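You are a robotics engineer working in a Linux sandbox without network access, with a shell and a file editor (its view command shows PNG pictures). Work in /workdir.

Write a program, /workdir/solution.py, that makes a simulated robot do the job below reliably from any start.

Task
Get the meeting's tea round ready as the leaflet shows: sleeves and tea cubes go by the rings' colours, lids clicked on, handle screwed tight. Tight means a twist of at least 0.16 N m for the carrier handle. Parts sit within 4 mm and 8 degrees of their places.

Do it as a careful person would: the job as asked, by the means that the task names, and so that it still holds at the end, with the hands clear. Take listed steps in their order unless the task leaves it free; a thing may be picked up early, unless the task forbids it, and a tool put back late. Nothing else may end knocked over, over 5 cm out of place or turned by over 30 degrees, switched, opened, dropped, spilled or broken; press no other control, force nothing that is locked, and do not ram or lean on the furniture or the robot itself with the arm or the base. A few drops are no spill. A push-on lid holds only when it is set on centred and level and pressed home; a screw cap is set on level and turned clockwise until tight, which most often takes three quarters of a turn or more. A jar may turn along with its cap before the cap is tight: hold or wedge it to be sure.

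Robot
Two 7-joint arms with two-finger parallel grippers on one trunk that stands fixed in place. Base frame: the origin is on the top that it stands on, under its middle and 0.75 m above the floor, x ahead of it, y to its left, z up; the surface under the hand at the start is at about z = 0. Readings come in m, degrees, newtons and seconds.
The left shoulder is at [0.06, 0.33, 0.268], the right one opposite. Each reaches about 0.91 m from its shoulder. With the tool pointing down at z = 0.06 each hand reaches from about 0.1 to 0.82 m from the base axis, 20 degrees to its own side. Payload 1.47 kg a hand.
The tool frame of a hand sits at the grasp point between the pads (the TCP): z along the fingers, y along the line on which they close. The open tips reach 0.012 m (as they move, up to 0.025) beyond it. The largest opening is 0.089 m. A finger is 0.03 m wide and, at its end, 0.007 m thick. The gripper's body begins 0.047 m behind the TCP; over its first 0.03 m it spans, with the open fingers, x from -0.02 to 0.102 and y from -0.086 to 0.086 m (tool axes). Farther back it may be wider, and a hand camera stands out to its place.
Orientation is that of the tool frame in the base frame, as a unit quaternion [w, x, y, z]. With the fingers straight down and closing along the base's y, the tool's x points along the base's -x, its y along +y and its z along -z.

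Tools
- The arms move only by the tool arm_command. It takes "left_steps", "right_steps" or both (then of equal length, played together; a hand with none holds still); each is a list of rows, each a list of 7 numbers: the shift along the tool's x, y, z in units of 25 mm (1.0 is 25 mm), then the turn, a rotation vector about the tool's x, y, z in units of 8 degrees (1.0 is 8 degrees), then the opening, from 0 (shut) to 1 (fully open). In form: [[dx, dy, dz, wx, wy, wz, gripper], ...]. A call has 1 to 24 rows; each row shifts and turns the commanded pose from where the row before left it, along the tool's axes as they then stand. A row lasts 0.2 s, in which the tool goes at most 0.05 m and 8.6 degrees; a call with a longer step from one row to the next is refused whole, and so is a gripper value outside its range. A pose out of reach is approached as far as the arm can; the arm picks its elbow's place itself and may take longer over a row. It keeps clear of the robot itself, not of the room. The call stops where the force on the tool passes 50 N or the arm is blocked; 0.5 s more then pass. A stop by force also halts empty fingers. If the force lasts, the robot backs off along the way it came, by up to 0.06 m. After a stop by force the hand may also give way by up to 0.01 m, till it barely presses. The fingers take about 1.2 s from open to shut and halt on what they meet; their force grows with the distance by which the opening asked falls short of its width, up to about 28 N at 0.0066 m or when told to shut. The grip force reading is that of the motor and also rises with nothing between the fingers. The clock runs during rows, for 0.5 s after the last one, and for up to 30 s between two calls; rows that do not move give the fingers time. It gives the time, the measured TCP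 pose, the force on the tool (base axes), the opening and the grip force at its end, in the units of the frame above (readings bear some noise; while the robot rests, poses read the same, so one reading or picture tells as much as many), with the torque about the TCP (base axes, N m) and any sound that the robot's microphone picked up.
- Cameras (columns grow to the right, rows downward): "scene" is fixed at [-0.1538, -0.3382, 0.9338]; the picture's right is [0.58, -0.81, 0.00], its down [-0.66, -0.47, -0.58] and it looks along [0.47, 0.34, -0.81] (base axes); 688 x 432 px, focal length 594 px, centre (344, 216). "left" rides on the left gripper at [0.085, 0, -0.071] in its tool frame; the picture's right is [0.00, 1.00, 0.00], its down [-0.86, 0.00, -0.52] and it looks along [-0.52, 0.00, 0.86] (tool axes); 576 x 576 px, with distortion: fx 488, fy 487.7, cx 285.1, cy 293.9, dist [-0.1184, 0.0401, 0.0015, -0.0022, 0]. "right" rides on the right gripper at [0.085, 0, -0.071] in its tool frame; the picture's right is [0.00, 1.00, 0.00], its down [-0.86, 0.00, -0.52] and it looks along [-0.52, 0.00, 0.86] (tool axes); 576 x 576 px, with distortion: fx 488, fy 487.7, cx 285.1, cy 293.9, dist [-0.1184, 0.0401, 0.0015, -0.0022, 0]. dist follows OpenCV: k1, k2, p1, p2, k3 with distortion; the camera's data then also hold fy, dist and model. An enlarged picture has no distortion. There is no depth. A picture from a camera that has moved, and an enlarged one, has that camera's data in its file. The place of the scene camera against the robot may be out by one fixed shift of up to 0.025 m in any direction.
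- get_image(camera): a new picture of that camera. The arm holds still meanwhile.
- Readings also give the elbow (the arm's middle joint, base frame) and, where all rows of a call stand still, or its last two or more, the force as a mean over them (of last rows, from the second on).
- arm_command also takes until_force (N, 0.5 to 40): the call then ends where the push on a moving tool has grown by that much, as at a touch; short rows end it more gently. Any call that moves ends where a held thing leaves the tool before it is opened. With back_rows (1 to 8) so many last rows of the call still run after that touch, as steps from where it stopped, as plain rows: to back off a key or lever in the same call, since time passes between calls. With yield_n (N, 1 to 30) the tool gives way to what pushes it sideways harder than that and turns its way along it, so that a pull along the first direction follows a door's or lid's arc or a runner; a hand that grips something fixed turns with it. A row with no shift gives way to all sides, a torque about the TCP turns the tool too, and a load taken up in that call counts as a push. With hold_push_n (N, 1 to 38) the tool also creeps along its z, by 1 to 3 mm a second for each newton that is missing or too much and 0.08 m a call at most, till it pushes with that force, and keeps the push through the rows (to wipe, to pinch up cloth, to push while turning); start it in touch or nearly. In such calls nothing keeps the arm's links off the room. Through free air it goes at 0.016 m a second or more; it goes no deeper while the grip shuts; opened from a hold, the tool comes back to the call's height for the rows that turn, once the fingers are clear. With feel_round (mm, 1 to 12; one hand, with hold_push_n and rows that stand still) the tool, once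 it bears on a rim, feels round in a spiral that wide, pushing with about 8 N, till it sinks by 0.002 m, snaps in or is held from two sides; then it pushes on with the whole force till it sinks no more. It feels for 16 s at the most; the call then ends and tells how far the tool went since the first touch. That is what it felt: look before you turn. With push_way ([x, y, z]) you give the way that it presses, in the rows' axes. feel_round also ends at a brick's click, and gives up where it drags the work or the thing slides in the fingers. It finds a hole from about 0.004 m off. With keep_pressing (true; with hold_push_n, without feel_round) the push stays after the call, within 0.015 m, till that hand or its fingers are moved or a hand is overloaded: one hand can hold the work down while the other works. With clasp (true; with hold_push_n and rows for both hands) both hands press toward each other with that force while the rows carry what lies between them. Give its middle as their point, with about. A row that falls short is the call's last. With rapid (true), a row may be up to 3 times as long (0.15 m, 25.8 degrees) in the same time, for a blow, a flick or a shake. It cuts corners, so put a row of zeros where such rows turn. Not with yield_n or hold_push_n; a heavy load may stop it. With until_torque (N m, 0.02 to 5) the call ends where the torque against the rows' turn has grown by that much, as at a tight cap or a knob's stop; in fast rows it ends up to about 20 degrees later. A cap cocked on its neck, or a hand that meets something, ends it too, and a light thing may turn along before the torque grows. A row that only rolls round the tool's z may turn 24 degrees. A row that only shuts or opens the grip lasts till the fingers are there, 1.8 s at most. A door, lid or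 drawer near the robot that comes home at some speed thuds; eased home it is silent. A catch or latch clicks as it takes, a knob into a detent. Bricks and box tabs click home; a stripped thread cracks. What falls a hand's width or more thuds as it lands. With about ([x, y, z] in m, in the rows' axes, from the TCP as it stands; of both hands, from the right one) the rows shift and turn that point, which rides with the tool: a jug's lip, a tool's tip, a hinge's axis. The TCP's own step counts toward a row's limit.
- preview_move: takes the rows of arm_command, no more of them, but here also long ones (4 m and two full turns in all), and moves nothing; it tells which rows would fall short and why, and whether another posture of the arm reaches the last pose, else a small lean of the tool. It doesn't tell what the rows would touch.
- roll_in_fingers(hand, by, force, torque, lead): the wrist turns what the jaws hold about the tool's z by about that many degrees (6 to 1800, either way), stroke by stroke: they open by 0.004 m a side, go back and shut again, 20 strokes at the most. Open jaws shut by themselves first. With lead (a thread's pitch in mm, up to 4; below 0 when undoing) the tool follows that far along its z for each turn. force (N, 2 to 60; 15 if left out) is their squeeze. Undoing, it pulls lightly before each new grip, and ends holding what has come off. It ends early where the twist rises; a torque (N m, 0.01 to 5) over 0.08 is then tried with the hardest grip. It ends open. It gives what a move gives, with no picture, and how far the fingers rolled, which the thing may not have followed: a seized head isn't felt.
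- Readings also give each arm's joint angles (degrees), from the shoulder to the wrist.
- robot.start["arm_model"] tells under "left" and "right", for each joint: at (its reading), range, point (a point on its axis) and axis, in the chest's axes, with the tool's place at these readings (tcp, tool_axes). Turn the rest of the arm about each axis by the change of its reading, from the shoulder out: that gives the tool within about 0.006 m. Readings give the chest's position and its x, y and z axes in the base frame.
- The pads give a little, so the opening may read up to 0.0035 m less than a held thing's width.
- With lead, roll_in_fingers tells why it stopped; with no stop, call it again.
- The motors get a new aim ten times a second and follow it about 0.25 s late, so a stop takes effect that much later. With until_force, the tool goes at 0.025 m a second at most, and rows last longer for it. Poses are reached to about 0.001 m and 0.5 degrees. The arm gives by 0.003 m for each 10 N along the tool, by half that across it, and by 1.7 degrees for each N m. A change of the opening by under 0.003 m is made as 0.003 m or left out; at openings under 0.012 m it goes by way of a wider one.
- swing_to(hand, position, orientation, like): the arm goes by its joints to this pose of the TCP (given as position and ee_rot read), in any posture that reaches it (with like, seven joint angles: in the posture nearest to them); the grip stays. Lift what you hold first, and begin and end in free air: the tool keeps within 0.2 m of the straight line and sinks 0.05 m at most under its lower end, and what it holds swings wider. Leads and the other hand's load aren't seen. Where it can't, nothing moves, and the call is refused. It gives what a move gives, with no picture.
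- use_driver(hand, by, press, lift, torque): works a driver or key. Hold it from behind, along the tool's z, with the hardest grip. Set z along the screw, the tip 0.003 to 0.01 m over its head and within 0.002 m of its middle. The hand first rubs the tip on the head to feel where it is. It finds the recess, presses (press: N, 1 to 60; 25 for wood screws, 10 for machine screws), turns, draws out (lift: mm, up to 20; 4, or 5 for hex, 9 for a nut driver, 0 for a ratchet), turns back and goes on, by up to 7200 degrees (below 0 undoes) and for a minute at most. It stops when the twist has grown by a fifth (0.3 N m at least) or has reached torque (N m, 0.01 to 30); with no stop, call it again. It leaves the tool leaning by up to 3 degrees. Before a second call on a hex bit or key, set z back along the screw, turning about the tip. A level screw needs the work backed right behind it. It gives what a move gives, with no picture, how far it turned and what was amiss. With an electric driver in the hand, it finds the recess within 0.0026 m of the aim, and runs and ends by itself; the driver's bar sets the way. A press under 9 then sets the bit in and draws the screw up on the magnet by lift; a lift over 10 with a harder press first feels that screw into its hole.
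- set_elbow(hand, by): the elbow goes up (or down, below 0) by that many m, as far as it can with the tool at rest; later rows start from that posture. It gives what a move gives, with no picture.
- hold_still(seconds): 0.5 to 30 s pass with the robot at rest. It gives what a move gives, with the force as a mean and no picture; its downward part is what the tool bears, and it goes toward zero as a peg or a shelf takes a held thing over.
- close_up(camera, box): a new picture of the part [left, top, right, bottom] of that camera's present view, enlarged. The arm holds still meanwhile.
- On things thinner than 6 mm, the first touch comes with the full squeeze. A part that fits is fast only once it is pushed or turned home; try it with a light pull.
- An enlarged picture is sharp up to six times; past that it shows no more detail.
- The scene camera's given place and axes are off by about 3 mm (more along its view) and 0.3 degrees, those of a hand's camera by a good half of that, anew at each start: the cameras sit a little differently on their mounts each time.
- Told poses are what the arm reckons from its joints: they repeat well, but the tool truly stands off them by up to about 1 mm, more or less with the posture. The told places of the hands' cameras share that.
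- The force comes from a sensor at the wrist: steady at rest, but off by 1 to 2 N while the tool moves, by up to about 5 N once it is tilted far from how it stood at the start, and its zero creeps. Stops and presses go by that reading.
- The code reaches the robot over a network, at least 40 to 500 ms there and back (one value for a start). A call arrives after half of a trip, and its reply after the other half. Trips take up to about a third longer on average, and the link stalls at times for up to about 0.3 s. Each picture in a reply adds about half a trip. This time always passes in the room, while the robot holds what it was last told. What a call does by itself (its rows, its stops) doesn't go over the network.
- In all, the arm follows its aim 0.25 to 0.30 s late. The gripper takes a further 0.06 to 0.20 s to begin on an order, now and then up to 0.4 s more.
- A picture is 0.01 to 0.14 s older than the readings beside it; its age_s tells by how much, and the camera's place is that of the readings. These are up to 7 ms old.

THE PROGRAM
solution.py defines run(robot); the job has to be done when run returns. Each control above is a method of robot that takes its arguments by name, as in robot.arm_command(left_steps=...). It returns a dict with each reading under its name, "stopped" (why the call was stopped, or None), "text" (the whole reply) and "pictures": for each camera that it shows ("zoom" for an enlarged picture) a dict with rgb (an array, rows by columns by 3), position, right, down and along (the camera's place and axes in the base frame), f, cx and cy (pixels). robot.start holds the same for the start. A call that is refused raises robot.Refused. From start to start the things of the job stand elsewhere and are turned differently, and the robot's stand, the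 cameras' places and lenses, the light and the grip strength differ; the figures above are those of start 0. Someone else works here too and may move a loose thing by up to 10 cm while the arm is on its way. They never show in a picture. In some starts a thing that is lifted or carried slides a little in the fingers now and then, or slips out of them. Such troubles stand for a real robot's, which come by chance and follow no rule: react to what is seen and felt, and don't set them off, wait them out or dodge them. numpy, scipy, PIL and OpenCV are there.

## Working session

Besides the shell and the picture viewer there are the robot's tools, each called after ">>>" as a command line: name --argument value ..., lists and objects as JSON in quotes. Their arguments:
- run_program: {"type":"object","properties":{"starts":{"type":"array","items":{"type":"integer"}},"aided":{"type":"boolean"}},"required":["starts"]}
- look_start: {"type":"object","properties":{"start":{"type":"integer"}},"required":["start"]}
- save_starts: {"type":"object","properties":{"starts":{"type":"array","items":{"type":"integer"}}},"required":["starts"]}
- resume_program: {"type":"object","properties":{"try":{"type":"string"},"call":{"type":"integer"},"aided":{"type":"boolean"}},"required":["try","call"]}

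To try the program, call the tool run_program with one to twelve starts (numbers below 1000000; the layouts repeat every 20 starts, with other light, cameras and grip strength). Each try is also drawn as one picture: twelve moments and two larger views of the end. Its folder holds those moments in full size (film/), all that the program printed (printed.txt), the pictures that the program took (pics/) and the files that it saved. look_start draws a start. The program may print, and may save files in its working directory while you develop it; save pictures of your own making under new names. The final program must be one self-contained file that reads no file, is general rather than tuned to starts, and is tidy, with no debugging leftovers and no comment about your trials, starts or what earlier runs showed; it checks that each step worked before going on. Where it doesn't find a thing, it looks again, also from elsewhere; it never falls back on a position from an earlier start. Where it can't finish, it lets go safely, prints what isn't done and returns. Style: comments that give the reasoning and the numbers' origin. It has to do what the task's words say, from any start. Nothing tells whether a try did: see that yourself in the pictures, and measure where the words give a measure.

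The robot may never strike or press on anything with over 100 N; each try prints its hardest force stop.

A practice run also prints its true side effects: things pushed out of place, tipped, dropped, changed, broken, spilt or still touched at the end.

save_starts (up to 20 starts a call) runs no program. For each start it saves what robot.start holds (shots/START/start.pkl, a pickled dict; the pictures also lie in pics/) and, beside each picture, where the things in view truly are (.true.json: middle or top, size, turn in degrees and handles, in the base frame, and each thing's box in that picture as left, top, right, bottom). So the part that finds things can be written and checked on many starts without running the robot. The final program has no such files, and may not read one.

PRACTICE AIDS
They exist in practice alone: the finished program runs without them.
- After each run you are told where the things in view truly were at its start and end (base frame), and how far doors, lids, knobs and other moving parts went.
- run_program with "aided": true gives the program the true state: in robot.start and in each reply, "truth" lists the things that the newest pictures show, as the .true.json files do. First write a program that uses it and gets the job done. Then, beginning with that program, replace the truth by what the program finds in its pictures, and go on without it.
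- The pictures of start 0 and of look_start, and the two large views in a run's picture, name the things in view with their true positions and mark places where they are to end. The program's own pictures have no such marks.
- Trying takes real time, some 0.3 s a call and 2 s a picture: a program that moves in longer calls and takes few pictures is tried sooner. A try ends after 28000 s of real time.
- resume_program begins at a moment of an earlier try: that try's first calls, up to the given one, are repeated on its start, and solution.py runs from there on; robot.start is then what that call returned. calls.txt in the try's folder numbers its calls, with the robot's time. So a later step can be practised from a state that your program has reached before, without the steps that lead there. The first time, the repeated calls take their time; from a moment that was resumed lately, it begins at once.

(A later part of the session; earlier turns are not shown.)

```bash
cd /workdir; cat src/h_job.py
```

```text
# -------------------------------------------------------------------------------------- the job

# In the leaflet's order, in mm: how high each kind's origin ends over the carrier's face, how far
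# it sinks to get there from where it is clear of what takes it, and from how near it counts as
# having gone in. A centred lid stops 1 mm short of home, one that is off by 2 mm bears on the rim
# 3 mm higher. The handle slips 12 mm over the stud before its thread starts.
SEATS = {"sleeve": (-6, 6, 3), "cup": (-22, 44, 5), "cube": (-5, 55, 0), "lid": (33.5, 4.5, 2.2),
         "card": (0, 12, 3), "handle": (0, 16.5, 8)}
RIM = CARRIER_TOP + 38 * MM     # of a cup in its well
# The most that the fingers may be pitched against a thing's axis when it is put into its place.
STEEPEST = {"sleeve": 30, "cup": 30, "cube": 30, "lid": 0, "card": 0, "handle": 0}
# What can't be stood up at one go is first put down with this lean, this high (mm) over the mat.
# A lid that is upside down is let go steeply enough to fall onto its flange.
LAID = {"handle": (89, 0), "lid": (60, 36)}
TRIES = 6       # at each thing; a search of the whole table counts for half of them
SNUG = 0.07     # N m: more than the free thread takes, and too little to turn the carrier
TIGHT = 0.24    # N m: half as much again as asked for, as the wrist's sensor is off by up to 0.04


def turns_alike(kind):
    """The turns about its own axis that leave a thing as the leaflet shows it."""
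    return {"cube": (0, 90, 180, 270), "card": (0, 180), "lid": (0,)}.get(kind, range(0, 360, 15))


def place_of(kind, well=None):
    """A thing's pose in the carrier's frame. The lids' sip marks point to the card's side."""
    spot = CARRIER.SLOT * (1, 1, 0) if kind == "card" else np.zeros(3) if well is None else well
    return pose(spot + SEATS[kind][0] * MM * Z, turn(Z, 180 * (kind == "lid")))


class Job:
    def __init__(self, robot):
        self.robot, self.bench = robot, Bench(robot)
        self.rings = None       # the well of each colour
        self.plan = None        # by which the thing in hand was taken

    def run(self):
        self.rings = self.rings or dict(zip(self.bench.survey(), CARRIER.WELLS))
        for kind in SEATS:
            self.step([thing for thing in self.bench.things if thing.kind == kind])

    def step(self, things):
        """Put all these things into their places: first what has fallen, as it may lie on the
        others, then those by the hand that is at work."""
        bench = self.bench
        while True:
            left = [t for t in things if t.place is None and t.failures < TRIES]
            if not left:
                break
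            thing = min(left, key=lambda t: (t.failures - 2 * t.fallen, t.lost or min(
                (length(t.middle - hand.base) for hand in bench.working), default=0)))
            # A thing whose place isn't known might be run into, so it is sought at once.
            for other in bench.things:
                if other.lost and (other is thing or not other.missed):
                    other.missed = not bench.find(other)
            if thing.lost:
                thing.failures += TRIES / 2
            elif not self.attempt(thing, self.place_for(thing, things)):
                thing.failures += 1
        for thing in things:
            if thing.place is None:
                raise Unfinished(f"the {thing.name} {'was not found' if thing.lost else 'would not go into its place'}")

    def attempt(self, thing, place):
        """One try at putting the thing into its place, which ends with the hand empty."""
        try:
            try:
                return self.bring(thing, place)
            except (Blocked, self.robot.Refused):
                self.put_back()
            except Astray:
                self.put_back()
                self.bench.find_carrier(self.bench.hands)
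        except Slipped:
            thing.T, self.bench.held = self.plan.hand.T @ inverse(self.plan.hold), None
            thing.lost, thing.fallen, thing.missed, thing.refuted = True, True, False, []
        return False

    def put_back(self):
        """Set what is held down where it was taken from, or, if the way there is barred, where it is."""
        for hand in self.bench.hands:
            hand.rest_a_moment()
        thing, plan = self.bench.held, self.plan
        if thing is not None:
            with contextlib.suppress(Blocked):
                self.bench.travel(plan.hand, shifted(thing.tries[-1], 15 * MM * Z), plan.load(thing))
            thing.T = plan.hand.T @ inverse(plan.hold)
            plan.hand.feel(shifted(plan.hand.T, -lowest(thing.shape, thing.T) * Z), 2.5)
            thing.T = plan.hand.T @ inverse(plan.hold)
            self.let_go(plan.hand, plan.opening)

    def place_for(self, thing, alike):
        """Sleeves and cubes go by their colour; a cup or a lid takes the nearest free well."""
        if thing.kind in ("card", "handle"):
            return place_of(thing.kind)
        wells = [well for colour, well in self.rings.items() if thing.colour in (colour, None)
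                 and not any(t.place is not None and length((t.place[:3, 3] - well)[:2]) < 0.01 for t in alike)]
        return place_of(thing.kind, min(wells, key=lambda well: length(apply(self.bench.carrier, well) - thing.middle)))

    def bring(self, thing, place):
        """One try at putting the thing into its place; whether it is seen to sit there."""
        bench = self.bench
        receivers = [t for t in bench.things if t.place is not None and length((t.place - place)[:2, 3]) < 0.01]

        def plan():
            # A cube is let go with its middle 7 mm under the rim.
            raised = shifted(bench.carrier @ place, 36 * MM * Z * (thing.kind == "cube"))
            goals = [raised @ pose(R=turn(Z, a)) for a in turns_alike(thing.kind)]
            # What can't go straight to its place is first stood up on the mat.
            chosen = (choose(bench, thing, goals, STEEPEST[thing.kind], receivers)
                      or choose(bench, thing, self.free_spots(thing), 60))
            if chosen is None and tilt(thing.T) > 45 and thing.kind in LAID:
                return choose(bench, thing, self.free_spots(thing, *LAID[thing.kind]), 120)
            return chosen

        if thing.kind == "cube" and length(thing.middle - apply(bench.carrier, place[:3, 3])) < 15 * MM:
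            # It has fallen into its own cup.
            hand, = bench.working
            if self.square_up(hand, thing, bench.carrier @ place) and misplaced(thing, bench.carrier @ place) < 0.8:
                thing.place = place
            return thing.place is not None
        for _ in range(3):
            chosen = self.take(thing, plan)
            if chosen is None:
                return False
            if length(apply(inverse(bench.carrier), chosen.goal[:3, 3])[:2]) < 0.11:
                return self.put(thing, chosen, place, receivers)
            if not self.set_down(thing, chosen):
                return False
        return False

    def free_spots(self, thing, lean=0, height=0):
        """Poses at a height (mm) over the mat, with room all round, in which the thing leans by so
        much. A lying handle has its top toward the robot, from where a hand can best stand it up."""
        cloud = self.bench.cloud(thing)[:, :2]
        spots = sorted(apply(self.bench.home, MAT_SPOTS), key=lambda p: length(p - thing.middle))
        spots = [p for p in spots if np.linalg.norm(cloud - p[:2], axis=1).min() > 0.03 + thing.shape.size / 2][:6]
        turns = [turn(Z, a) @ turn(Y, lean) for a in (range(120, 241, 20) if lean > 80 else range(0, 360, 20))]
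        poses = [pose(p - R @ thing.shape.middle, R) for p in spots for R in turns]
        return [shifted(T, (MAT_TOP + height * MM - lowest(thing.shape, T)) * Z) for T in poses]

    # Taking

    def hover(self, thing, plan):
        """Plan, and bring the open hand over the thing."""
        chosen = plan()
        if chosen is not None:
            chosen.hand.asked = chosen.opening
            self.bench.travel(chosen.hand, thing.T @ chosen.hold @ pose(-HOVER * Z))
        return chosen

    def take(self, thing, plan):
        """Look at the thing from close by, go down round it, look again and grip. Gives the plan
        that was followed, or None with the hand empty and clear."""
        bench = self.bench
        chosen = self.hover(thing, plan)
        if chosen is None:
            return None
        view, planned = chosen.hand.look(), thing.T
        bench.review(view, thing)
        if not bench.inspect(view, thing, nearby(thing)):
            return None
        if thing.kind == "lid" and tilt(thing.T) < 45:
            self.find_mark(chosen.hand, thing, view)
        change = inverse(planned) @ thing.T
        if length(change[:3, 3]) > 3 * MM or np.degrees(length(rotvec(change[:3, :3]))) > 3:
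            chosen = self.hover(thing, plan)
            if chosen is None:
                return None

        hand, grasp, planned = chosen.hand, thing.T @ chosen.hold, thing.middle
        thing.tries.append(grasp)
        hand.feel(grasp, 3, pace=0.04)
        there = length((hand.T - grasp)[:3, 3]) < 4 * MM and bench.inspect(hand.look(), thing, [thing.T], 3 * MM)
        if there and length(thing.middle - planned) < 4 * MM:
            hand.set_opening(chosen.grip.squeeze, gripping=True)
            # The opening may read 3.5 mm under a held thing's width, and a wall's bend adds to it.
            if max(chosen.grip.width - 5 * MM, hand.asked + 1.5 * MM) < hand.opening < chosen.grip.width + 5 * MM:
                chosen.hold = centred(thing, inverse(hand.T) @ thing.T, chosen)
                bench.held, self.plan = thing, chosen
                return chosen
        self.let_go(hand, chosen.opening)
        return None

    def find_mark(self, hand, lid, view):
        """Turn the lid's pose to its sip mark. A look from a little aside moves the highlights."""
        over = hand.T
        for aside in (35 * Y, -35 * Y, -35 * X, None):
            marked = turned_to_mark(view, lid.T)
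            if marked is not None or aside is None:
                lid.T = lid.T if marked is None else marked
                break
            self.bench.travel(hand, over @ pose(aside * MM))
            view = hand.look()
            lid.T = best_pose([view], lid, [lid.T], self.bench.occluders(lid))[1]
        if length(hand.T[:3, 3] - over[:3, 3]) > 5 * MM:
            self.bench.travel(hand, over)

    def let_go(self, hand, opening, back=HOVER):
        hand.set_opening(opening)
        self.bench.held = None
        hand.move(hand.T @ pose(-back * Z))

    # Carrying

    def carry(self, thing, plan, goal):
        """Carry the thing to the pose `goal` and look at how it sits in the fingers now. Gives that picture."""
        hand = plan.hand
        self.bench.travel(hand, goal @ plan.hold, plan.load(thing))
        return self.look_at_load(thing, plan)

    def look_at_load(self, thing, plan):
        hand = plan.hand
        view = hand.look()
        expected = hand.T @ inverse(plan.hold)
        # Between flat pads a thing can slide, and swing about the closing line; a round one can
        # also rock a little.
        rock = 0.2 if thing.kind in ("cube", "card") else 3
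        give = (5, 1.5 if plan.grip.wall else 0.5, 5, rock, 12, 3 if plan.grip.wall else 0.2)
        pivot = apply(hand.T, (tip_reach(hand.opening) - 5 * MM) * Z)
        fits = []
        for swing, slide in itertools.product((0, -12, 12), (0, 3, 6, 10)):
            start = shifted(turned(expected, turn(hand.T[:3, 1], swing), pivot), -slide * MM * Z)
            T = fit([view], thing.shape, start, give, 4 * MM, colour=thing.tint, axes=hand.T[:3, :3])
            fits.append((support([view], thing.shape, T, colour=thing.tint)[0] - 0.04 * (len(fits) > 0), T))
            if fits[-1][0] > 0.93:
                break
        score, thing.T = max(fits, key=lambda f: f[0])
        if score < GONE:
            thing.T = expected
        marked = turned_to_mark(view, thing.T) if plan.grip is GRIPS["lid"] else None
        if marked is not None and angle_between(marked[:3, 0], thing.T[:3, 0]) < 40:
            thing.T = marked
        plan.hold = inverse(thing.T) @ hand.T
        return view

    def set_down(self, thing, plan):
        """Set the thing down on the mat, to be taken anew; whether it stays as it was left."""
        hand = plan.hand
        self.carry(thing, plan, shifted(plan.goal, 15 * MM * Z))
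        T = turned(thing.T, turn_onto(thing.T[:3, 2], plan.goal[:3, 2]), thing.middle)
        T = shifted(T, (lowest(thing.shape, plan.goal) - lowest(thing.shape, T)) * Z)
        hand.settle(shifted(T, 10 * MM * Z) @ plan.hold)
        hand.feel(shifted(T, -3 * MM * Z) @ plan.hold, 2.5)
        thing.T = hand.T @ inverse(plan.hold)
        self.let_go(hand, plan.opening)
        return self.bench.inspect(hand.look(), thing, nearby(thing)) and abs(tilt(thing.T) - tilt(T)) < 15

    # Putting

    def aim(self, thing, plan, place, view, receivers):
        """Where the thing is to end, from a picture that shows both it and the carrier."""
        bench = self.bench
        if not bench.follow_carrier(view, thing):
            raise Astray
        goal = bench.carrier @ place
        for cup in receivers:
            if cup.kind == "cup":
                others = bench.occluders(cup) + [(thing.shape, thing.T)]
                cup.T = fit([view], CUP, cup.T, (0.7, 0.7, 0.3, 0.3, 0.3, 1), 2 * MM, others)
                goal[:2, 3] = apply(cup.T, CUP.height * Z)[:2]
        # Of the turns that count as the same, the one nearest to how the thing is held.
        now = heading(levelled(thing.T, thing.middle)[:3, 0]) - heading(goal[:3, 0])
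        exact = {"cube": 90, "card": 180, "lid": 360}.get(thing.kind)
        return goal @ pose(R=turn(Z, now - wrap(now, exact) if exact else now))

    def put(self, thing, plan, place, receivers):
        bench, hand = self.bench, plan.hand
        clear = (SEATS[thing.kind][1] + 10) * MM * Z
        view = self.carry(thing, plan, shifted(pose((bench.carrier @ place)[:3, 3], plan.goal[:3, :3]), clear))
        for tries_left in (2, 1, 0):
            goal = self.aim(thing, plan, place, view, receivers)
            hand.settle(shifted(goal, clear) @ plan.hold)
            entered = self.enter(thing, plan, goal, feel=not tries_left)
            if entered or not tries_left:
                break
            hand.move(shifted(goal, clear) @ plan.hold)
            view = self.look_at_load(thing, plan)
        fast = {"lid": self.click_on, "handle": self.screw_on}.get(thing.kind, lambda hand: True)
        fitted = entered and fast(hand)
        left_at, thing.T = hand.T @ inverse(plan.hold), goal
        self.let_go(hand, plan.grip.width + (3 if thing.kind == "cube" else 12) * MM, 80 * MM)
        if thing.kind == "cube":
            seen = self.square_up(hand, thing, bench.carrier @ place)
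        else:
            view = hand.look()
            bench.follow_carrier(view, thing)
            seen = bench.inspect(view, thing, [goal, left_at], 3 * MM, [lowest(thing.shape, goal)])
        # What has clicked or been screwed tight is held in its place, and is not taken off again.
        if fitted and (thing.kind in ("lid", "handle") or seen and misplaced(thing, bench.carrier @ place) < 0.8):
            thing.lost = False
            thing.place = place
        return thing.place is not None

    def enter(self, thing, plan, goal, feel):
        """Lower the thing into its place; whether it went in. Feeling round for the way in comes
        last, as it may drag a cup or the carrier along."""
        hand = plan.hand
        if thing.kind == "cube":
            return self.lower_cube(plan, goal)
        if thing.kind == "cup":
            hand.feel(shifted(goal, 12 * MM * Z) @ plan.hold, 2, pace=0.04)
        # Soft things are hardly pushed past their goal.
        hand.feel(shifted(goal, (-1 if plan.grip.wall else -2) * MM * Z) @ plan.hold, 2.5)

        def went_in():
            return (hand.T @ inverse(plan.hold) - goal)[2, 3] < SEATS[thing.kind][2] * MM

        if not went_in() and not plan.grip.wall:
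            hand.press(5)
            # The slot leaves the card only 0.4 mm a side.
            if not went_in() and (feel or thing.kind == "card"):
                hand.press(8, feel_round=3)
        if thing.kind == "lid" and went_in() and not feel:
            # Once it is clicked on, a lid that has slid round in the fingers can't be set right.
            self.look_at_load(thing, plan)
            return angle_between(thing.T[:3, 0], goal[:3, 0]) < 5
        return went_in()

    def lower_cube(self, plan, goal):
        """The fingers' backing strips don't fit into a cup, so the tips go in by 5 mm only."""
        T = goal @ plan.hold
        dip = 5 * MM if angle_between(T[:3, 2], -Z) < 6 else 2 * MM
        tips = apply(T, corners(gripper_boxes(plan.grip.width)[:2]))[:, 2].min()
        plan.hand.feel(shifted(T, (RIM - dip - tips) * Z), 2, pace=0.003)
        return True

    def square_up(self, hand, cube, goal):
        """A cube hops by a few millimetres as it lands. Shut fingers do fit into the cup: pressed
        on the cube's top they drag it to its goal. Gives whether the cube is in the cup."""
        hand.asked = 0
        for tries_left in (3, 2, 1, 0):
            R = pointing(heading(hand.T[:3, 0]))
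            # The camera looks nearly straight into the cup from here.
            hand.move(pose(goal[:3, 3] + 0.11 * Z - 0.045 * R[:, 0], R))
            starts = [turned(cube.T, turn(Z, a), cube.middle) for a in (0, -22, 22, 45)]
            if not self.bench.inspect(hand.look(), cube, starts, floors=[lowest(CUBE, goal)]):
                return False
            if misplaced(cube, goal) < 0.45 or not tries_left:
                return True
            offset = (goal[:3, 3] - cube.middle) * (1, 1, 0)
            twist = turn(Z, wrap(heading(goal[:3, 0]) - heading(cube.T[:3, 0]), 90))
            touch = pose(goal[:3, 3] - 0.7 * offset + (CUBE.high[2] + tip_reach(0)) * Z, R)
            hand.settle(shifted(touch, 45 * MM * Z))
            hand.feel(shifted(touch, 5 * MM * Z), 2, pace=0.04)
            hand.feel(shifted(touch, -2 * MM * Z), 1.5)
            dragged = shifted(turned(hand.T, twist, cube.middle), offset)
            hand.command(3 * [hand.T] + hand.way(hand.T, dragged, 0.001)[:18] + 2 * [dragged], hold_push_n=3)
            hand.move(shifted(hand.T, 50 * MM * Z))
            cube.T = goal

    def click_on(self, hand):
        """Lids click at 10 to 26 N."""
        hand.heard = ""
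        for force in (12, 18, 25, 32, 38):
            if "snap" not in hand.heard:
                hand.press(force)
        return "snap" in hand.heard

    def screw_on(self, hand):
        """Run the handle down and tighten it. It bears after nearly three turns, so the carrier is
        held for the last half turn. One that binds within two turns is cocked, and is undone again."""
        rolled = 0
        for _ in range(3):
            rolled += hand.screw(300, SNUG)
            if hand.stop:
                break
        if rolled < 720:
            hand.screw(-rolled - 180)
            return False
        helper, = set(self.bench.hands) - {hand}
        self.hold_carrier(helper)
        for _ in range(8):
            hand.screw(120, TIGHT)
            if "torque" in hand.stop:
                break
        helper.move(helper.T @ pose(-0.12 * Z))
        self.bench.use(hand)
        return "torque" in hand.stop

    def hold_carrier(self, hand):
        """The loose carrier would turn along with the handle, so shut fingers bear on its face
        between two cups. They lean well out, clear of the camera that swings round the handle."""
        self.bench.working.add(hand)
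        tips = pose((0, hand.sign * 0.08, 0), turn(X, -hand.sign * 35) @ pointing(0))
        touch = self.bench.carrier @ tips @ pose(-tip_reach(0) * Z)
        hand.asked = 0
        if hand.move(touch @ pose(-0.12 * Z)) and hand.move(touch @ pose(-15 * MM * Z)):
            hand.feel(touch, 2.5)
            hand.press(10, keep_pressing=True, push_way=(-hand.T[2, :3]).tolist())


def centred(thing, in_tool, plan):
    """The tool's pose in the thing's frame once the pads have closed on it and centred it."""
    met = apply(in_tool, plan.grip.height * Z)
    if thing.kind in ("cube", "card"):
        face = max((side * axis for axis in in_tool[:3, :3].T for side in (-1, 1)), key=lambda axis: axis[1])
        in_tool = turned(in_tool, turn_onto(face, Y), met)
    return inverse(shifted(in_tool, (apply(inverse(plan.hold), plan.grip.height * Z) - met) * Y))


def misplaced(thing, goal):
    """How far the thing is from its goal, as a share of the 4 mm and 8 degrees allowed."""
    off = inverse(goal) @ thing.T
    twist = wrap(heading(off[:3, 0]), 90) if thing.kind in ("cube", "card") else 0
    return max(length(apply(off, thing.shape.middle) - thing.shape.middle) / (4 * MM), np.hypot(tilt(off), twist) / 8)


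def run(robot):
    job = Job(robot)
    try:
        job.run()
    except (Unfinished, robot.Refused) as reason:
        print(f"Stopped: {reason}.")
        with contextlib.suppress(Slipped, robot.Refused):
            job.put_back()
    with contextlib.suppress(robot.Refused):
        job.bench.use(None)
    left = [thing.name for thing in job.bench.things if thing.place is None]
    print(f"Not in place: {', '.join(left)}." if left else "The tea round is ready.")
```

```bash
cd /workdir; cat dev/fl.py dev/h8.py dev/drop.py dev/trace.py dev/build.sh dev/ed.py dev/ds.py dev/sum.py
```

```text
# offline harness for fallen things
exec(open('/workdir/dev/st.py').read())
NAME={'sleeve':'sleeve','cup':'small tea cup','cube':'cube','lid':'lid','card':'card','handle':'handle'}
def case(run,f):
    j=state(run,f'f{f}'); L=looks(run); calls=[c for c in L if c>f][:2]
    vs=[get_view(run,c,L) for c in calls[::-1]]
    name=[l for l in lines(run,f'state f{f}$')][0][5:].split('state')[0].replace('find','').strip()
    t=[t for t in j.bench.things if t.lost and t.name==name][0]
    j.bench.working={[h for h in j.bench.hands if h.side==L[calls[0]]['side']][0]}
    return j,t,[v for v,_ in vs],vs[0][1]
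def desc(t,T,tr):
    m=apply(T,t.shape.middle); s=f"{np.round(m*1000).astype(int).tolist()} t{tilt(T):.0f}"
    c=[(length(np.array(u['centre'])-m),u) for u in tr or [] if NAME[t.kind] in u['name'] and (t.colour not in RING_COLOURS or t.colour in u['name'])]
    if c:
        d,u=min(c,key=lambda a:a[0]); s+=f" d{d*1000:.0f} tt{u['tilt']}"
    return s
def cases(pat,kind):
    for run in sorted(glob.glob('/workdir/runs/'+pat)):
        run=run.split('/')[-1]; L=lines(run,'.')
        for a,b in zip(L,L[1:]):
            if 'DROP' in a and kind in a:
                k=[l for l in L[L.index(a):] if 'state f' in l][0]; yield run,int(k.split('state f')[1])
def detect(run,f):
    j,t,vs,tr=case(run,f); t0=time.time()
    r=search(vs,t,j.bench.occluders(),j.bench.room_for(t))
    print(run[4:],f,f'{time.time()-t0:.0f}s',' | '.join(f'{s:.2f} '+desc(t,T,tr) for s,T in r[:3]),flush=True)
    return j,t,vs,tr,r
exec(open('/workdir/dev/fl.py').read())
for kind in sys.argv[2:]:
    for run,f in cases(sys.argv[1],kind): detect(run,f)

# ---- dev: forced drops (not part of the solution)
_D={'in':None,'done':[],'rng':None,'kinds':('cube','lid','card','handle'),'from':0.35}
_cmd=Hand.command
def _command(h,poses,**o):
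    k=_D['in']
    if k is None or not h.gripping: return _cmd(h,poses,**o)
    if len(poses)<=k: _D['in']-=len(poses); return _cmd(h,poses,**o)
    _D['in']=None
    poses=(poses+3*[poses[-1]])[:min(k+3,24)]
    rows=h.rows(poses)
    for r in rows[k:]: r[6]=min(1,(h.opening+.008)/FULL_OPENING)
    h.note(h.robot.arm_command(**{f'{h.side}_steps':rows}))
    P('DROP',_D['name'],'at',np.round(h.T[:3,3]*1000).astype(int).tolist()); h.gripping=False
    h.note(h.robot.hold_still(seconds=1)); raise Slipped
Hand.command=_command
_carry=Job.carry
def _carry2(j,t,plan,goal):
    if _D['rng'] is None: _D['rng']=np.random.default_rng(int(j.robot.start['left_position'][0]*1e5+j.bench.hands[0].mount[0,3]*1e7))
    h=plan.hand
    if t.kind in _D['kinds'] and t not in _D['done'] and length(apply(inverse(j.bench.carrier),goal[:3,3])[:2])<.11:
        _D['done'].append(t); _D['name']=t.name
        legs=j.bench.route(h,h.T,goal@plan.hold,h.opening,plan.load(t))
        n=sum(len(h.way(a,b)) for a,b in zip([h.T]+legs,legs))
        _D['in']=max(1,int(n*_D['rng'].uniform(_D['from'],1)))
    try: return _carry(j,t,plan,goal)
    finally: _D['in']=None
Job.carry=_carry2
_step=Job.step
def _step2(j,things):
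    _S['job']=j
    try: _step(j,things)
    except Unfinished as e: P('GAVE UP',e)
Job.step=_step2
_find=Bench.find; _ld=Bench.look_down
def _find2(b,t):
    _os.makedirs('states',exist_ok=True)
    with open(f"states/f{_S['call']}.pkl",'wb') as f: _Pk(f).dump(_S['job'])
    P('find',t.name,f"state f{_S['call']}"); _D['left']=4
    try: r=_find(b,t)
    finally: _D.pop('left')
    if not r: t.failures=TRIES
    return r
def _ld2(b,*a):
    if 'left' in _D:
        _D['left']-=1
        if _D['left']<0: return None
    return _ld(b,*a)
Bench.find=_find2; Bench.look_down=_ld2
TRIES=4


# ---- dev tracing (not part of the solution)
import time as _time, pickle as _pickle, functools as _ft, os as _os, json as _json
_S={'truth':None,'clock':0,'t0':_time.time(),'pic':0,'call':0,'prev':0}
def mm(v): return np.round(np.asarray(v)*1000,1).tolist()
def P(*a):
    with open('trace.txt','a') as f: print(f"{_S['clock']:4.0f}",*a,file=f)
_NAME={'sleeve':'sleeve','cup':'small tea cup','cube':'cube','lid':'lid','card':'card','handle':'handle'}
def _tr(thing,T=None):
    T=thing.T if T is None else T
    if T is None: return ''
    m=apply(T,thing.shape.middle); s=f"@{np.round(m*1000).astype(int).tolist()} t{tilt(T):.0f}"
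    c=[(length(np.array(u['centre'])-m),u) for u in _S['truth'] or [] if _NAME[thing.kind] in u['name'] and (thing.colour not in RING_COLOURS or thing.colour in u['name'])]
    if c:
        d,u=min(c,key=lambda a:a[0])
        if d<.04 or thing.kind not in('lid',):
            s+=f" err{mm(m-np.array(u['centre']))} tt{u['tilt']}"
            if thing.kind in('cube','card','lid'): s+=f" yaw{wrap(heading(T[:3,0])-u['yaw']+90,{'cube':90,'card':180,'lid':360}[thing.kind]):.0f}"
    return s.replace(', ',',')
class _Robot:
    def __init__(s,r,n=0): s._r=r; s.start=r.start; s.Refused=r.Refused; s.n=n
    def __getattr__(s,name):
        f=getattr(s._r,name)
        def g(**k):
            s.n+=1
            try: r=f(**k)
            except s._r.Refused as e: P('REFUSED',name,str(e)[:150]); raise
            _S['clock']=r.get('clock',_S['clock']); _S['call']=s.n
            if name=='get_image': _S['truth']=r.get('truth'); _S['pic']=s.n
            if name=='preview_move' and 'every row' not in r['text']: _S['prev']+=1; _S['why']=r['text'].split(': ')[-1][:40]
            h=k.get('hand') or ('left' if 'left_steps' in k else 'right')
            st=(r.get('stopped') or '').split(';')[0].split('): ')[-1]
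            if name=='roll_in_fingers' or r.get('heard') or 'feel_round' in k or 'hold_push_n' in k or (st and 'as was asked' not in st):
                P(f"   #{s.n} {name.replace('arm_command','')}",*[f'{a}={b}' for a,b in k.items() if 'steps' not in a and a not in('hand','push_way')],'|',st[:70],*[f'{a}={b}' for a,b in r.items() if a in('heard','fingers rolled','strokes') or 'went since' in a],mm(r[h+'_position']),'w',mm(r[h+'_width']),'F',r[h+'_force'],'M',r[h+'_moment'][2])
            return r
        return g
def _wrap(owner,name,after,before=None):
    f=getattr(owner,name) if owner else globals()[name]
    @_ft.wraps(f)
    def g(*a,**k):
        if before: before(*a,**k)
        t=_time.process_time(); r=f(*a,**k); _S['cpu']=_time.process_time()-t; after(r,*a,**k); return r
    setattr(owner,name,g) if owner else globals().__setitem__(name,g)
def _bp(r,views,thing,*a,**k):
    if _S.pop('insp',None): P(f"  inspect#{_S['pic']}",thing.name,f"{r[0]:.2f}",_tr(thing,r[1]),'' if r[0]>=SEEN else 'LOST')
def _sup(r,*a,**k): _S['sups']=(_S.get('sups',[])+[round(float(r[0]),2)])[-12:]
_wrap(None,'best_pose',_bp); _wrap(None,'support',_sup)
_wrap(Bench,'inspect',lambda *a,**k:None,lambda *a,**k:_S.__setitem__('insp',1))
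def _search(r,b,views,*a,**k):
    new=[t for t in _S['lost'] if not t.lost]
    P(f"search#{_S['pic']} cpu{_S['cpu']:.0f} found",[t.name+_tr(t) for t in new] if len(new)<6 else len(new),'missing',[t.name for t in b.things if t.lost])
_wrap(Bench,'search',_search,lambda b,*a,**k:_S.__setitem__('lost',[x for x in b.things if x.lost]))
def _rev(r,b,*a):
    for t in b.things:
        if t.lost and t not in _S['was']: P(f"  review#{_S['pic']} LOST",t.name,_tr(t))
_wrap(Bench,'review',_rev,lambda b,*a:_S.__setitem__('was',[x for x in b.things if x.lost]))
def _ch(r,b,t,goals,*a,**k):
    x=f"refused{_S['prev']} ({_S['why']})" if _S['prev'] else ''; _S['prev']=0
    if r is None: P('plan',t.name,'NONE',f"cpu{_S['cpu']:.1f}",x); return
    G=t.T@r.hold; Rr=r.goal@r.hold
    P('plan',t.name,r.hand.side,f"lean{angle_between(G[:3,2],-Z):.0f}/{angle_between(Rr[:3,2],-Z):.0f} roll{r.hand.roll(G):.0f}/{r.hand.roll(Rr):.0f} open{r.opening*1000:.0f} goal{np.round(r.goal[:2,3]*1000).astype(int).tolist()} cpu{_S['cpu']:.1f}",x)
_wrap(None,'choose',_ch)
_wrap(Job,'look_at_load',lambda r,j,t,p:P(f"  load#{_S['pic']}",t.name,_S['sups'][0],max(_S['sups']),_tr(t),'w',mm(p.hand.opening),'moved',mm(inverse(p.hold)[:3,3]-_S['h0'])),lambda j,t,p:(_S.__setitem__('h0',inverse(p.hold)[:3,3]),_S.__setitem__('sups',[])))
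_wrap(Job,'aim',lambda r,j,t,*a:P('  aim',mm(r[:2,3]),'carrier',mm(j.bench.carrier[:2,3]),f"{heading(j.bench.carrier[:3,0]):.1f}",_S['sups'][-1]))
_wrap(Job,'enter',lambda r,j,t,p,goal,**k:t.kind=='cube' or P('  enter',r,mm((p.hand.T@inverse(p.hold)-goal)[2,3]),'at',mm((p.hand.T@inverse(p.hold))[:2,3]),'F',p.hand.force.tolist(),'stop' if p.hand.stop else ''))
_wrap(Job,'put',lambda r,j,t,p,place,*a:P('  =>',t.name,'OK' if r else 'FAILED',f"{misplaced(t,j.bench.carrier@place):.2f}"))
_wrap(Job,'take',lambda r,j,t,*a:None if r else P('  take FAILED',t.name))
_wrap(Bench,'calibrate',lambda r,b,h:P('calib',h.side,r is not None,_S['sups'][-4:],mm(h.mount[:3,3]),mm(b.carrier[:3,3])))
def _look(v,h,*a,**k):
    with open('looks.pkl','ab') as f: _pickle.dump(dict(call=_S['pic'],side=h.side,T=h.T,opening=h.opening,mount=h.mount,gains=h.gains,truth=_S['truth']),f)
_wrap(Hand,'look',_look)
_G=globals()
class _Pk(_pickle.Pickler):
    def persistent_id(s,o):
        if isinstance(o,_Robot): return 'robot'
        if isinstance(o,type) and _G.get(o.__name__) is o: return o.__name__
        if isinstance(o,Grip):
            for k,v in GRIPS.items():
                if v is o: return "grip:"+k
        if isinstance(o,(Round,Block,Carrier)):
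            for k,v in _G.items():
                if v is o: return k
class _Un(_pickle.Unpickler):
    def persistent_load(s,k): return _S["robot"] if k=="robot" else GRIPS[k[5:]] if k[:5]=="grip:" else _G[k]
def _save(j,t,*a):
    _os.makedirs('states',exist_ok=True)
    with open(f"states/{_S['call']}.pkl",'wb') as f: _Pk(f).dump(j)
    P('take',t.name,'call',_S['call'],f"real{_time.time()-_S['t0']:.0f}")
_wrap(Job,'take',lambda *a:None,_save)
_run=run
def run(robot):
    try:
        if 'arm_model' in robot.start and robot.start.get('clock',0)<1: _run(_Robot(robot))
        else:
            path=open('/workdir/dev/resume.txt').read().strip(); n=int(_os.path.basename(path)[:-4])
            _S['robot']=_Robot(robot,n); _S['call']=n
            job=_Un(open(path,'rb')).load(); Job.__init__=lambda s,r:s.__dict__.update(job.__dict__)
            job.robot=_S['robot']; job.__dict__.setdefault('plan',None); job.bench.fixtures=TRUNK+[f for f in job.bench.fixtures if f[0] is HOLDER or f[0].size>.4]
            for k,v in getattr(Bench,'_new',{}).items(): job.bench.__dict__.setdefault(k,v)
            for t in job.bench.things:
                for k,v in vars(Thing(t.kind,t.colour)).items(): t.__dict__.setdefault(k,v)
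                t.failures=0
            _run(_S['robot'])
    except Exception:
        import traceback; P(traceback.format_exc()); raise
    finally:
        import resource
        P(f"END real{_time.time()-_S['t0']:.0f} cpu{_time.process_time():.0f} mem{resource.getrusage(resource.RUSAGE_SELF).ru_maxrss//1024}")
#!/bin/bash
# dev/build.sh [extra files...]  -> solution.py
cd /workdir; cat src/[a-z]_*.py "$@" > solution.py; python3 -c "import ast;ast.parse(open('/workdir/solution.py').read())"; wc -l solution.py
def sub(path, old, new, count=1):
    path='/workdir/'+path
    s=open(path).read()
    assert old in s, (path, old[:80])
    open(path,'w').write(s.replace(old,new,count))
def between(path, a, b, new):
    """replace from the start of a up to (not including) b"""
    path='/workdir/'+path
    s=open(path).read(); i=s.index(a); j=len(s) if b is None else s.index(b,i+1)
    open(path,'w').write(s[:i]+new+s[j:])
# compact account of what followed each drop
import sys,glob,re
for run in sorted(sum((glob.glob(f'/workdir/runs/{a}*') for a in sys.argv[1:]),[])):
    print('==',run.split('/')[-1]); on=False; out=''
    for l in open(run+'/trace.txt'):
        t=l[5:].strip()
        if t.startswith('DROP') or 'left the tool' in t:
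            if out: print(out)
            out=t if t.startswith('DROP') else 'SLIP'; on=True; continue
        if 'Error' in t or 'END' in t: print(out); out=''; print(t[:150])
        if not on: continue
        if t.startswith('find'): out+=' |'+t.split()[-1]
        elif t.startswith('search'):
            m=re.match(r"search#(\d+) cpu(\d+) found \[(.*)\] missing",t); f=re.sub(r"[a-z' ]*@|'| yaw-?\d+",'',m[3])
            out+=f" S{m[1]}/{m[2]}s:{f or '-'}"
        elif t.startswith('plan'): out+=' P:'+('none' if 'NONE' in t else re.search(r'lean(\S+)',t)[1])
        elif t.startswith('inspect'):
            m=re.match(r'inspect#(\d+) [a-z ]+ ([\d.]+) @(\S+) (t\d+)',t)
            if 'LOST' in t or float(m[2])<.7: out+=f" I{m[1]}={m[2]}{m[3]}{m[4]}"
        elif 'take FAILED' in t: out+=' X'
        elif t.startswith('=>'):
            out+=' '+t
            if ' OK' in t: print(out); out=''; on=False
        elif t.startswith('GAVE') or t.startswith('REF') or 'blocked' in t: out+=' '+t[:50]
    if out: print(out)
# short account of traced runs: only what is out of the ordinary
import sys,glob,re
for run in sorted(sum((glob.glob(f'/workdir/runs/{a}*') for a in sys.argv[1:]),[])):
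    print('==',run.split('/')[-1], open(run+'/printed.txt').read().strip()[:200])
    L=open(run+'/trace.txt').read().split('\n'); ok=0; worst=0
    for i,l in enumerate(L):
        m=re.search(r'=> .* OK ([\d.]+)',l)
        if m:
            ok+=1; worst=max(worst,float(m[1]))
            if float(m[1])>.6: print(l[:150])
            continue
        odd=any(k in l for k in ('FAILED','LOST','thud','left the tool','REFUSED','enter False','Traceback','Error','END','feel_round','crack','blocked','force on')) or ('search#' in l and 'found 18 missing []' not in l) or ('NONE' in l and 'handle' not in l)
        e=re.search(r'err\[(.*?)\] tt(\d+)',l); t=re.search(r' t(\d+) err',l)
        if e and ('inspect' in l or 'load' in l):
            v=[abs(float(x)) for x in e[1].split(',')]
            odd|=max(v[:2])>2.2 or v[2]>3 or (abs(int(t[1])-int(e[2]))>4 and 'cube' not in l)
        s=re.search(r'(inspect|load)#\d+ [a-z ]+ (?:[\d.]+ )?([\d.]+) @',l)
        if s and float(s[2])<.6 and not('load' in l and 'handle' in l): odd=True
        mv=re.search(r'moved \[(.*?)\]',l)
        if mv and max(abs(float(x)) for x in mv[1].split(','))>2: odd=True
        if odd: print(l[:170])
    print('   placed',ok,'worst',worst)
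```

```bash
cd /workdir; cat dev/st.py dev/lk.py; ls runs/023_start64 | head -20; cat dev/e9.py | head -80
```

```text
exec(open('/workdir/dev/lk.py').read())
class _Un(pickle.Unpickler):
    def persistent_load(s,k): return None if k=="robot" else GRIPS[k[5:]] if k[:5]=="grip:" else globals()[k]
def state(run,call):
    j=_Un(open(glob.glob(f'/workdir/runs/{run}')[0]+f'/states/{call}.pkl','rb')).load()
    for t in j.bench.things:
        for k,v in vars(Thing(t.kind,t.colour)).items(): t.__dict__.setdefault(k,v)
    return j
Hand.can_follow=lambda s,g:True
Bench.use=lambda s,h:None
def top(bench,extra=(),centre=(.3,.05),half=.2,px=800):
    im=np.full((px,px,3),255,np.uint8)
    def put(P,c):
        for p in P: cv2.circle(im,(int(px/2-(p[1]-centre[1])/half*px/2),int(px/2-(p[0]-centre[0])/half*px/2)),1,c,-1)
    put(bench.cloud(),(90,90,90))
    for P,c in extra: put(P,c)
    return im
# helpers to load the looks of a traced run
exec(open('/workdir/dev/v.py').read())
from pics import pic_of
import re,os
def looks(run):
    run=glob.glob(f'/workdir/runs/{run}')[0]; out={}
    with open(run+'/looks.pkl','rb') as f:
        while True:
            try: d=pickle.load(f)
            except EOFError: break
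            out[d['call']]=d
    return out
def get_view(run,call,L=None):
    d=(L or looks(run))[call]
    return View(load(pic_of(run,call)),d['T'],d['opening'],d['mount'],d['gains']),d['truth']
def lines(run,pat):
    return [l for l in open(glob.glob(f'/workdir/runs/{run}')[0]+'/trace.txt') if re.search(pat,l)]
def at(l): return np.array(json.loads(re.search(r'@(\[.*?\])',l).group(1)))/1000
def call_of(l): return int(re.search(r'#(\d+)',l).group(1))
def draw_match(v,shape,T,others=(),colour=None,scale=2,half=.05,g=1.3):
    im=cv2.resize(gam(v.raw,g),None,fx=scale,fy=scale,interpolation=cv2.INTER_CUBIC)
    slack=max(1.2,.5*MM/v.pixel_size(T[:3,3])); m=match_edges(v,shape,T,2*slack,others,colour)
    ok=m[3]*(np.abs(misses(v,T,m))<slack)
    for u,o,c in zip((v.project(apply(T,m[0]))+.5)*scale-.5,ok,m[3]):
        cv2.circle(im,(int(u[0]*16),int(u[1]*16)),20,(0,255,0) if o>.5 else (255,0,0) if c<.5 else (0,0,255),-1,cv2.LINE_AA,4)
    c=apply(T,shape.middle); r=half/v.pixel_size(c)*scale
    return cv2.resize(cv2.getRectSubPix(im,(int(2*r),int(2*r)),tuple(map(float,v.project(c)*scale))),(600,600),interpolation=cv2.INTER_AREA)
def grid(ims,cols):
    ims=list(ims)
    while len(ims)%cols: ims.append(ims[0]*0)
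    Image.fromarray(np.vstack([np.hstack(ims[i:i+cols]) for i in range(0,len(ims),cols)])).save('/workdir/dev/v.png')
calls.txt
film
film.png
looks.pkl
pics
printed.txt
solution.py
states
trace.txt
from ed import *
sub('src/b_shapes.py','''    def hides(self, points, eye):
        return self.BODY.hides(points + 1.5 * MM * unit(eye - points), eye)
''','''    def hides(self, points, eye):
        return self.BODY.hides(points + 1.5 * MM * unit(eye - points), eye)

    def buries(self, points):
        """Whether any of the points lies well inside it."""
        inside = points[((points > self.BODY.low + 4 * MM) & (points < self.BODY.high - 4 * MM)).all(1)]
        return bool((np.linalg.norm((inside[:, None] - self.WELLS)[..., :2], axis=2).min(1) > self.RING[0]).any())
''')
between('src/d_find.py','    def thickness(v):','    thick = thickness','''    def thickness(v):
        # Leaving out the known edges parts a cube from a ring of its colour that it touches.
        coloured = is_colour(v.rgb, thing.colour or "wood") * (v.counted if thing.kind == "cube" else 1)
        return cv2.GaussianBlur(np.float32(coloured), (0, 0), 25 if thing.kind == "card" else 12)

    if thing.kind == "cube":
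        patch, turns = CUBE.middle, [turn_onto(Z, up) @ turn(Z, a) for up in leaning(0, 20, 40) for a in (0, 30, 60)]
    elif thing.kind == "card":
        leans = [turn(Y, a) for a in (0, 25, 50, 70, 90)] + [turn(Y, a) @ turn(X, 90) for a in (50, 70)]
        patch, turns = CARD.middle, [turn(Z, a) @ lean for a in range(0, 360, 15) for lean in leans]
    else:
        patch, turns = KNOB, [turn_onto(Z, up) for up in leaning(*range(0, 121, 6), apart=5)]
''')
sub('src/d_find.py','(thick > 0.2))','(thick > 0.06))')
sub('src/d_find.py','if agreed.max() > 0.2 else','if agreed.max() > 0.06 else')
sub('src/d_find.py','view.counted, 3):','view.counted, 4):')
sub('src/d_find.py','''def judge(views, thing, T, others):
    """How well the pictures' edges bear out the thing at the pose T, from 0 to 1."""
''','''def judge(views, thing, T, others):
    """How well the pictures' edges bear out the thing at the pose T, from 0 to 1."""
    if any(shape is CARRIER and shape.buries(apply(inverse(S) @ T, thing.shape.skin)) for shape, S in others):
        return 0.0
''')
between('src/d_find.py','        if score > 0.35 and showing:','    kept = []','''        if score < 0.35 or not showing:
            continue
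        score, T = weighed(showing, [T], 3 * MM)
        for _ in range(2):
            if thing.fallen and 0.35 < score < 0.78:
                score, T = weighed(showing, shaken(thing.shape, T), 3 * MM)
        least, highest = (0.64, 0.1) if thing.fallen else (0.5, MAT_TOP + 6 * MM)
        middle = apply(T, thing.shape.middle)
        if score > least and -6 * MM < lowest(thing.shape, T) < highest and allowed(middle):
            found.append((score, T))
            sure += [middle] * int(score > 0.8)
''')
sub('src/d_find.py','''def search(views, thing, others, allowed):''','''def shaken(shape, T):
    """T and poses round it, to free a fit that has caught on a wrong edge."""
    middle = apply(T, shape.middle)
    return ([T] + [shifted(T, side * by * MM) for by in (4 * X, 4 * Y, 10 * Z) for side in (-1, 1)]
            + [turned(T, turn(axis, angle), middle) for axis in (X, Y) for angle in (-12, 12)])


def search(views, thing, others, allowed):''')
sub('src/f_bench.py','''            spots = [(spots[0][0], np.array([last[0], last[1] + aside, 0.37])) for aside in (-0.05, 0.05)] + spots
''','''            hand = spots[0][0]
            spots = [(hand, np.r_[last[:2] + (aside, hand.sign * aside), 0.37]) for aside in (0.05, -0.05)] + spots
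''')
```

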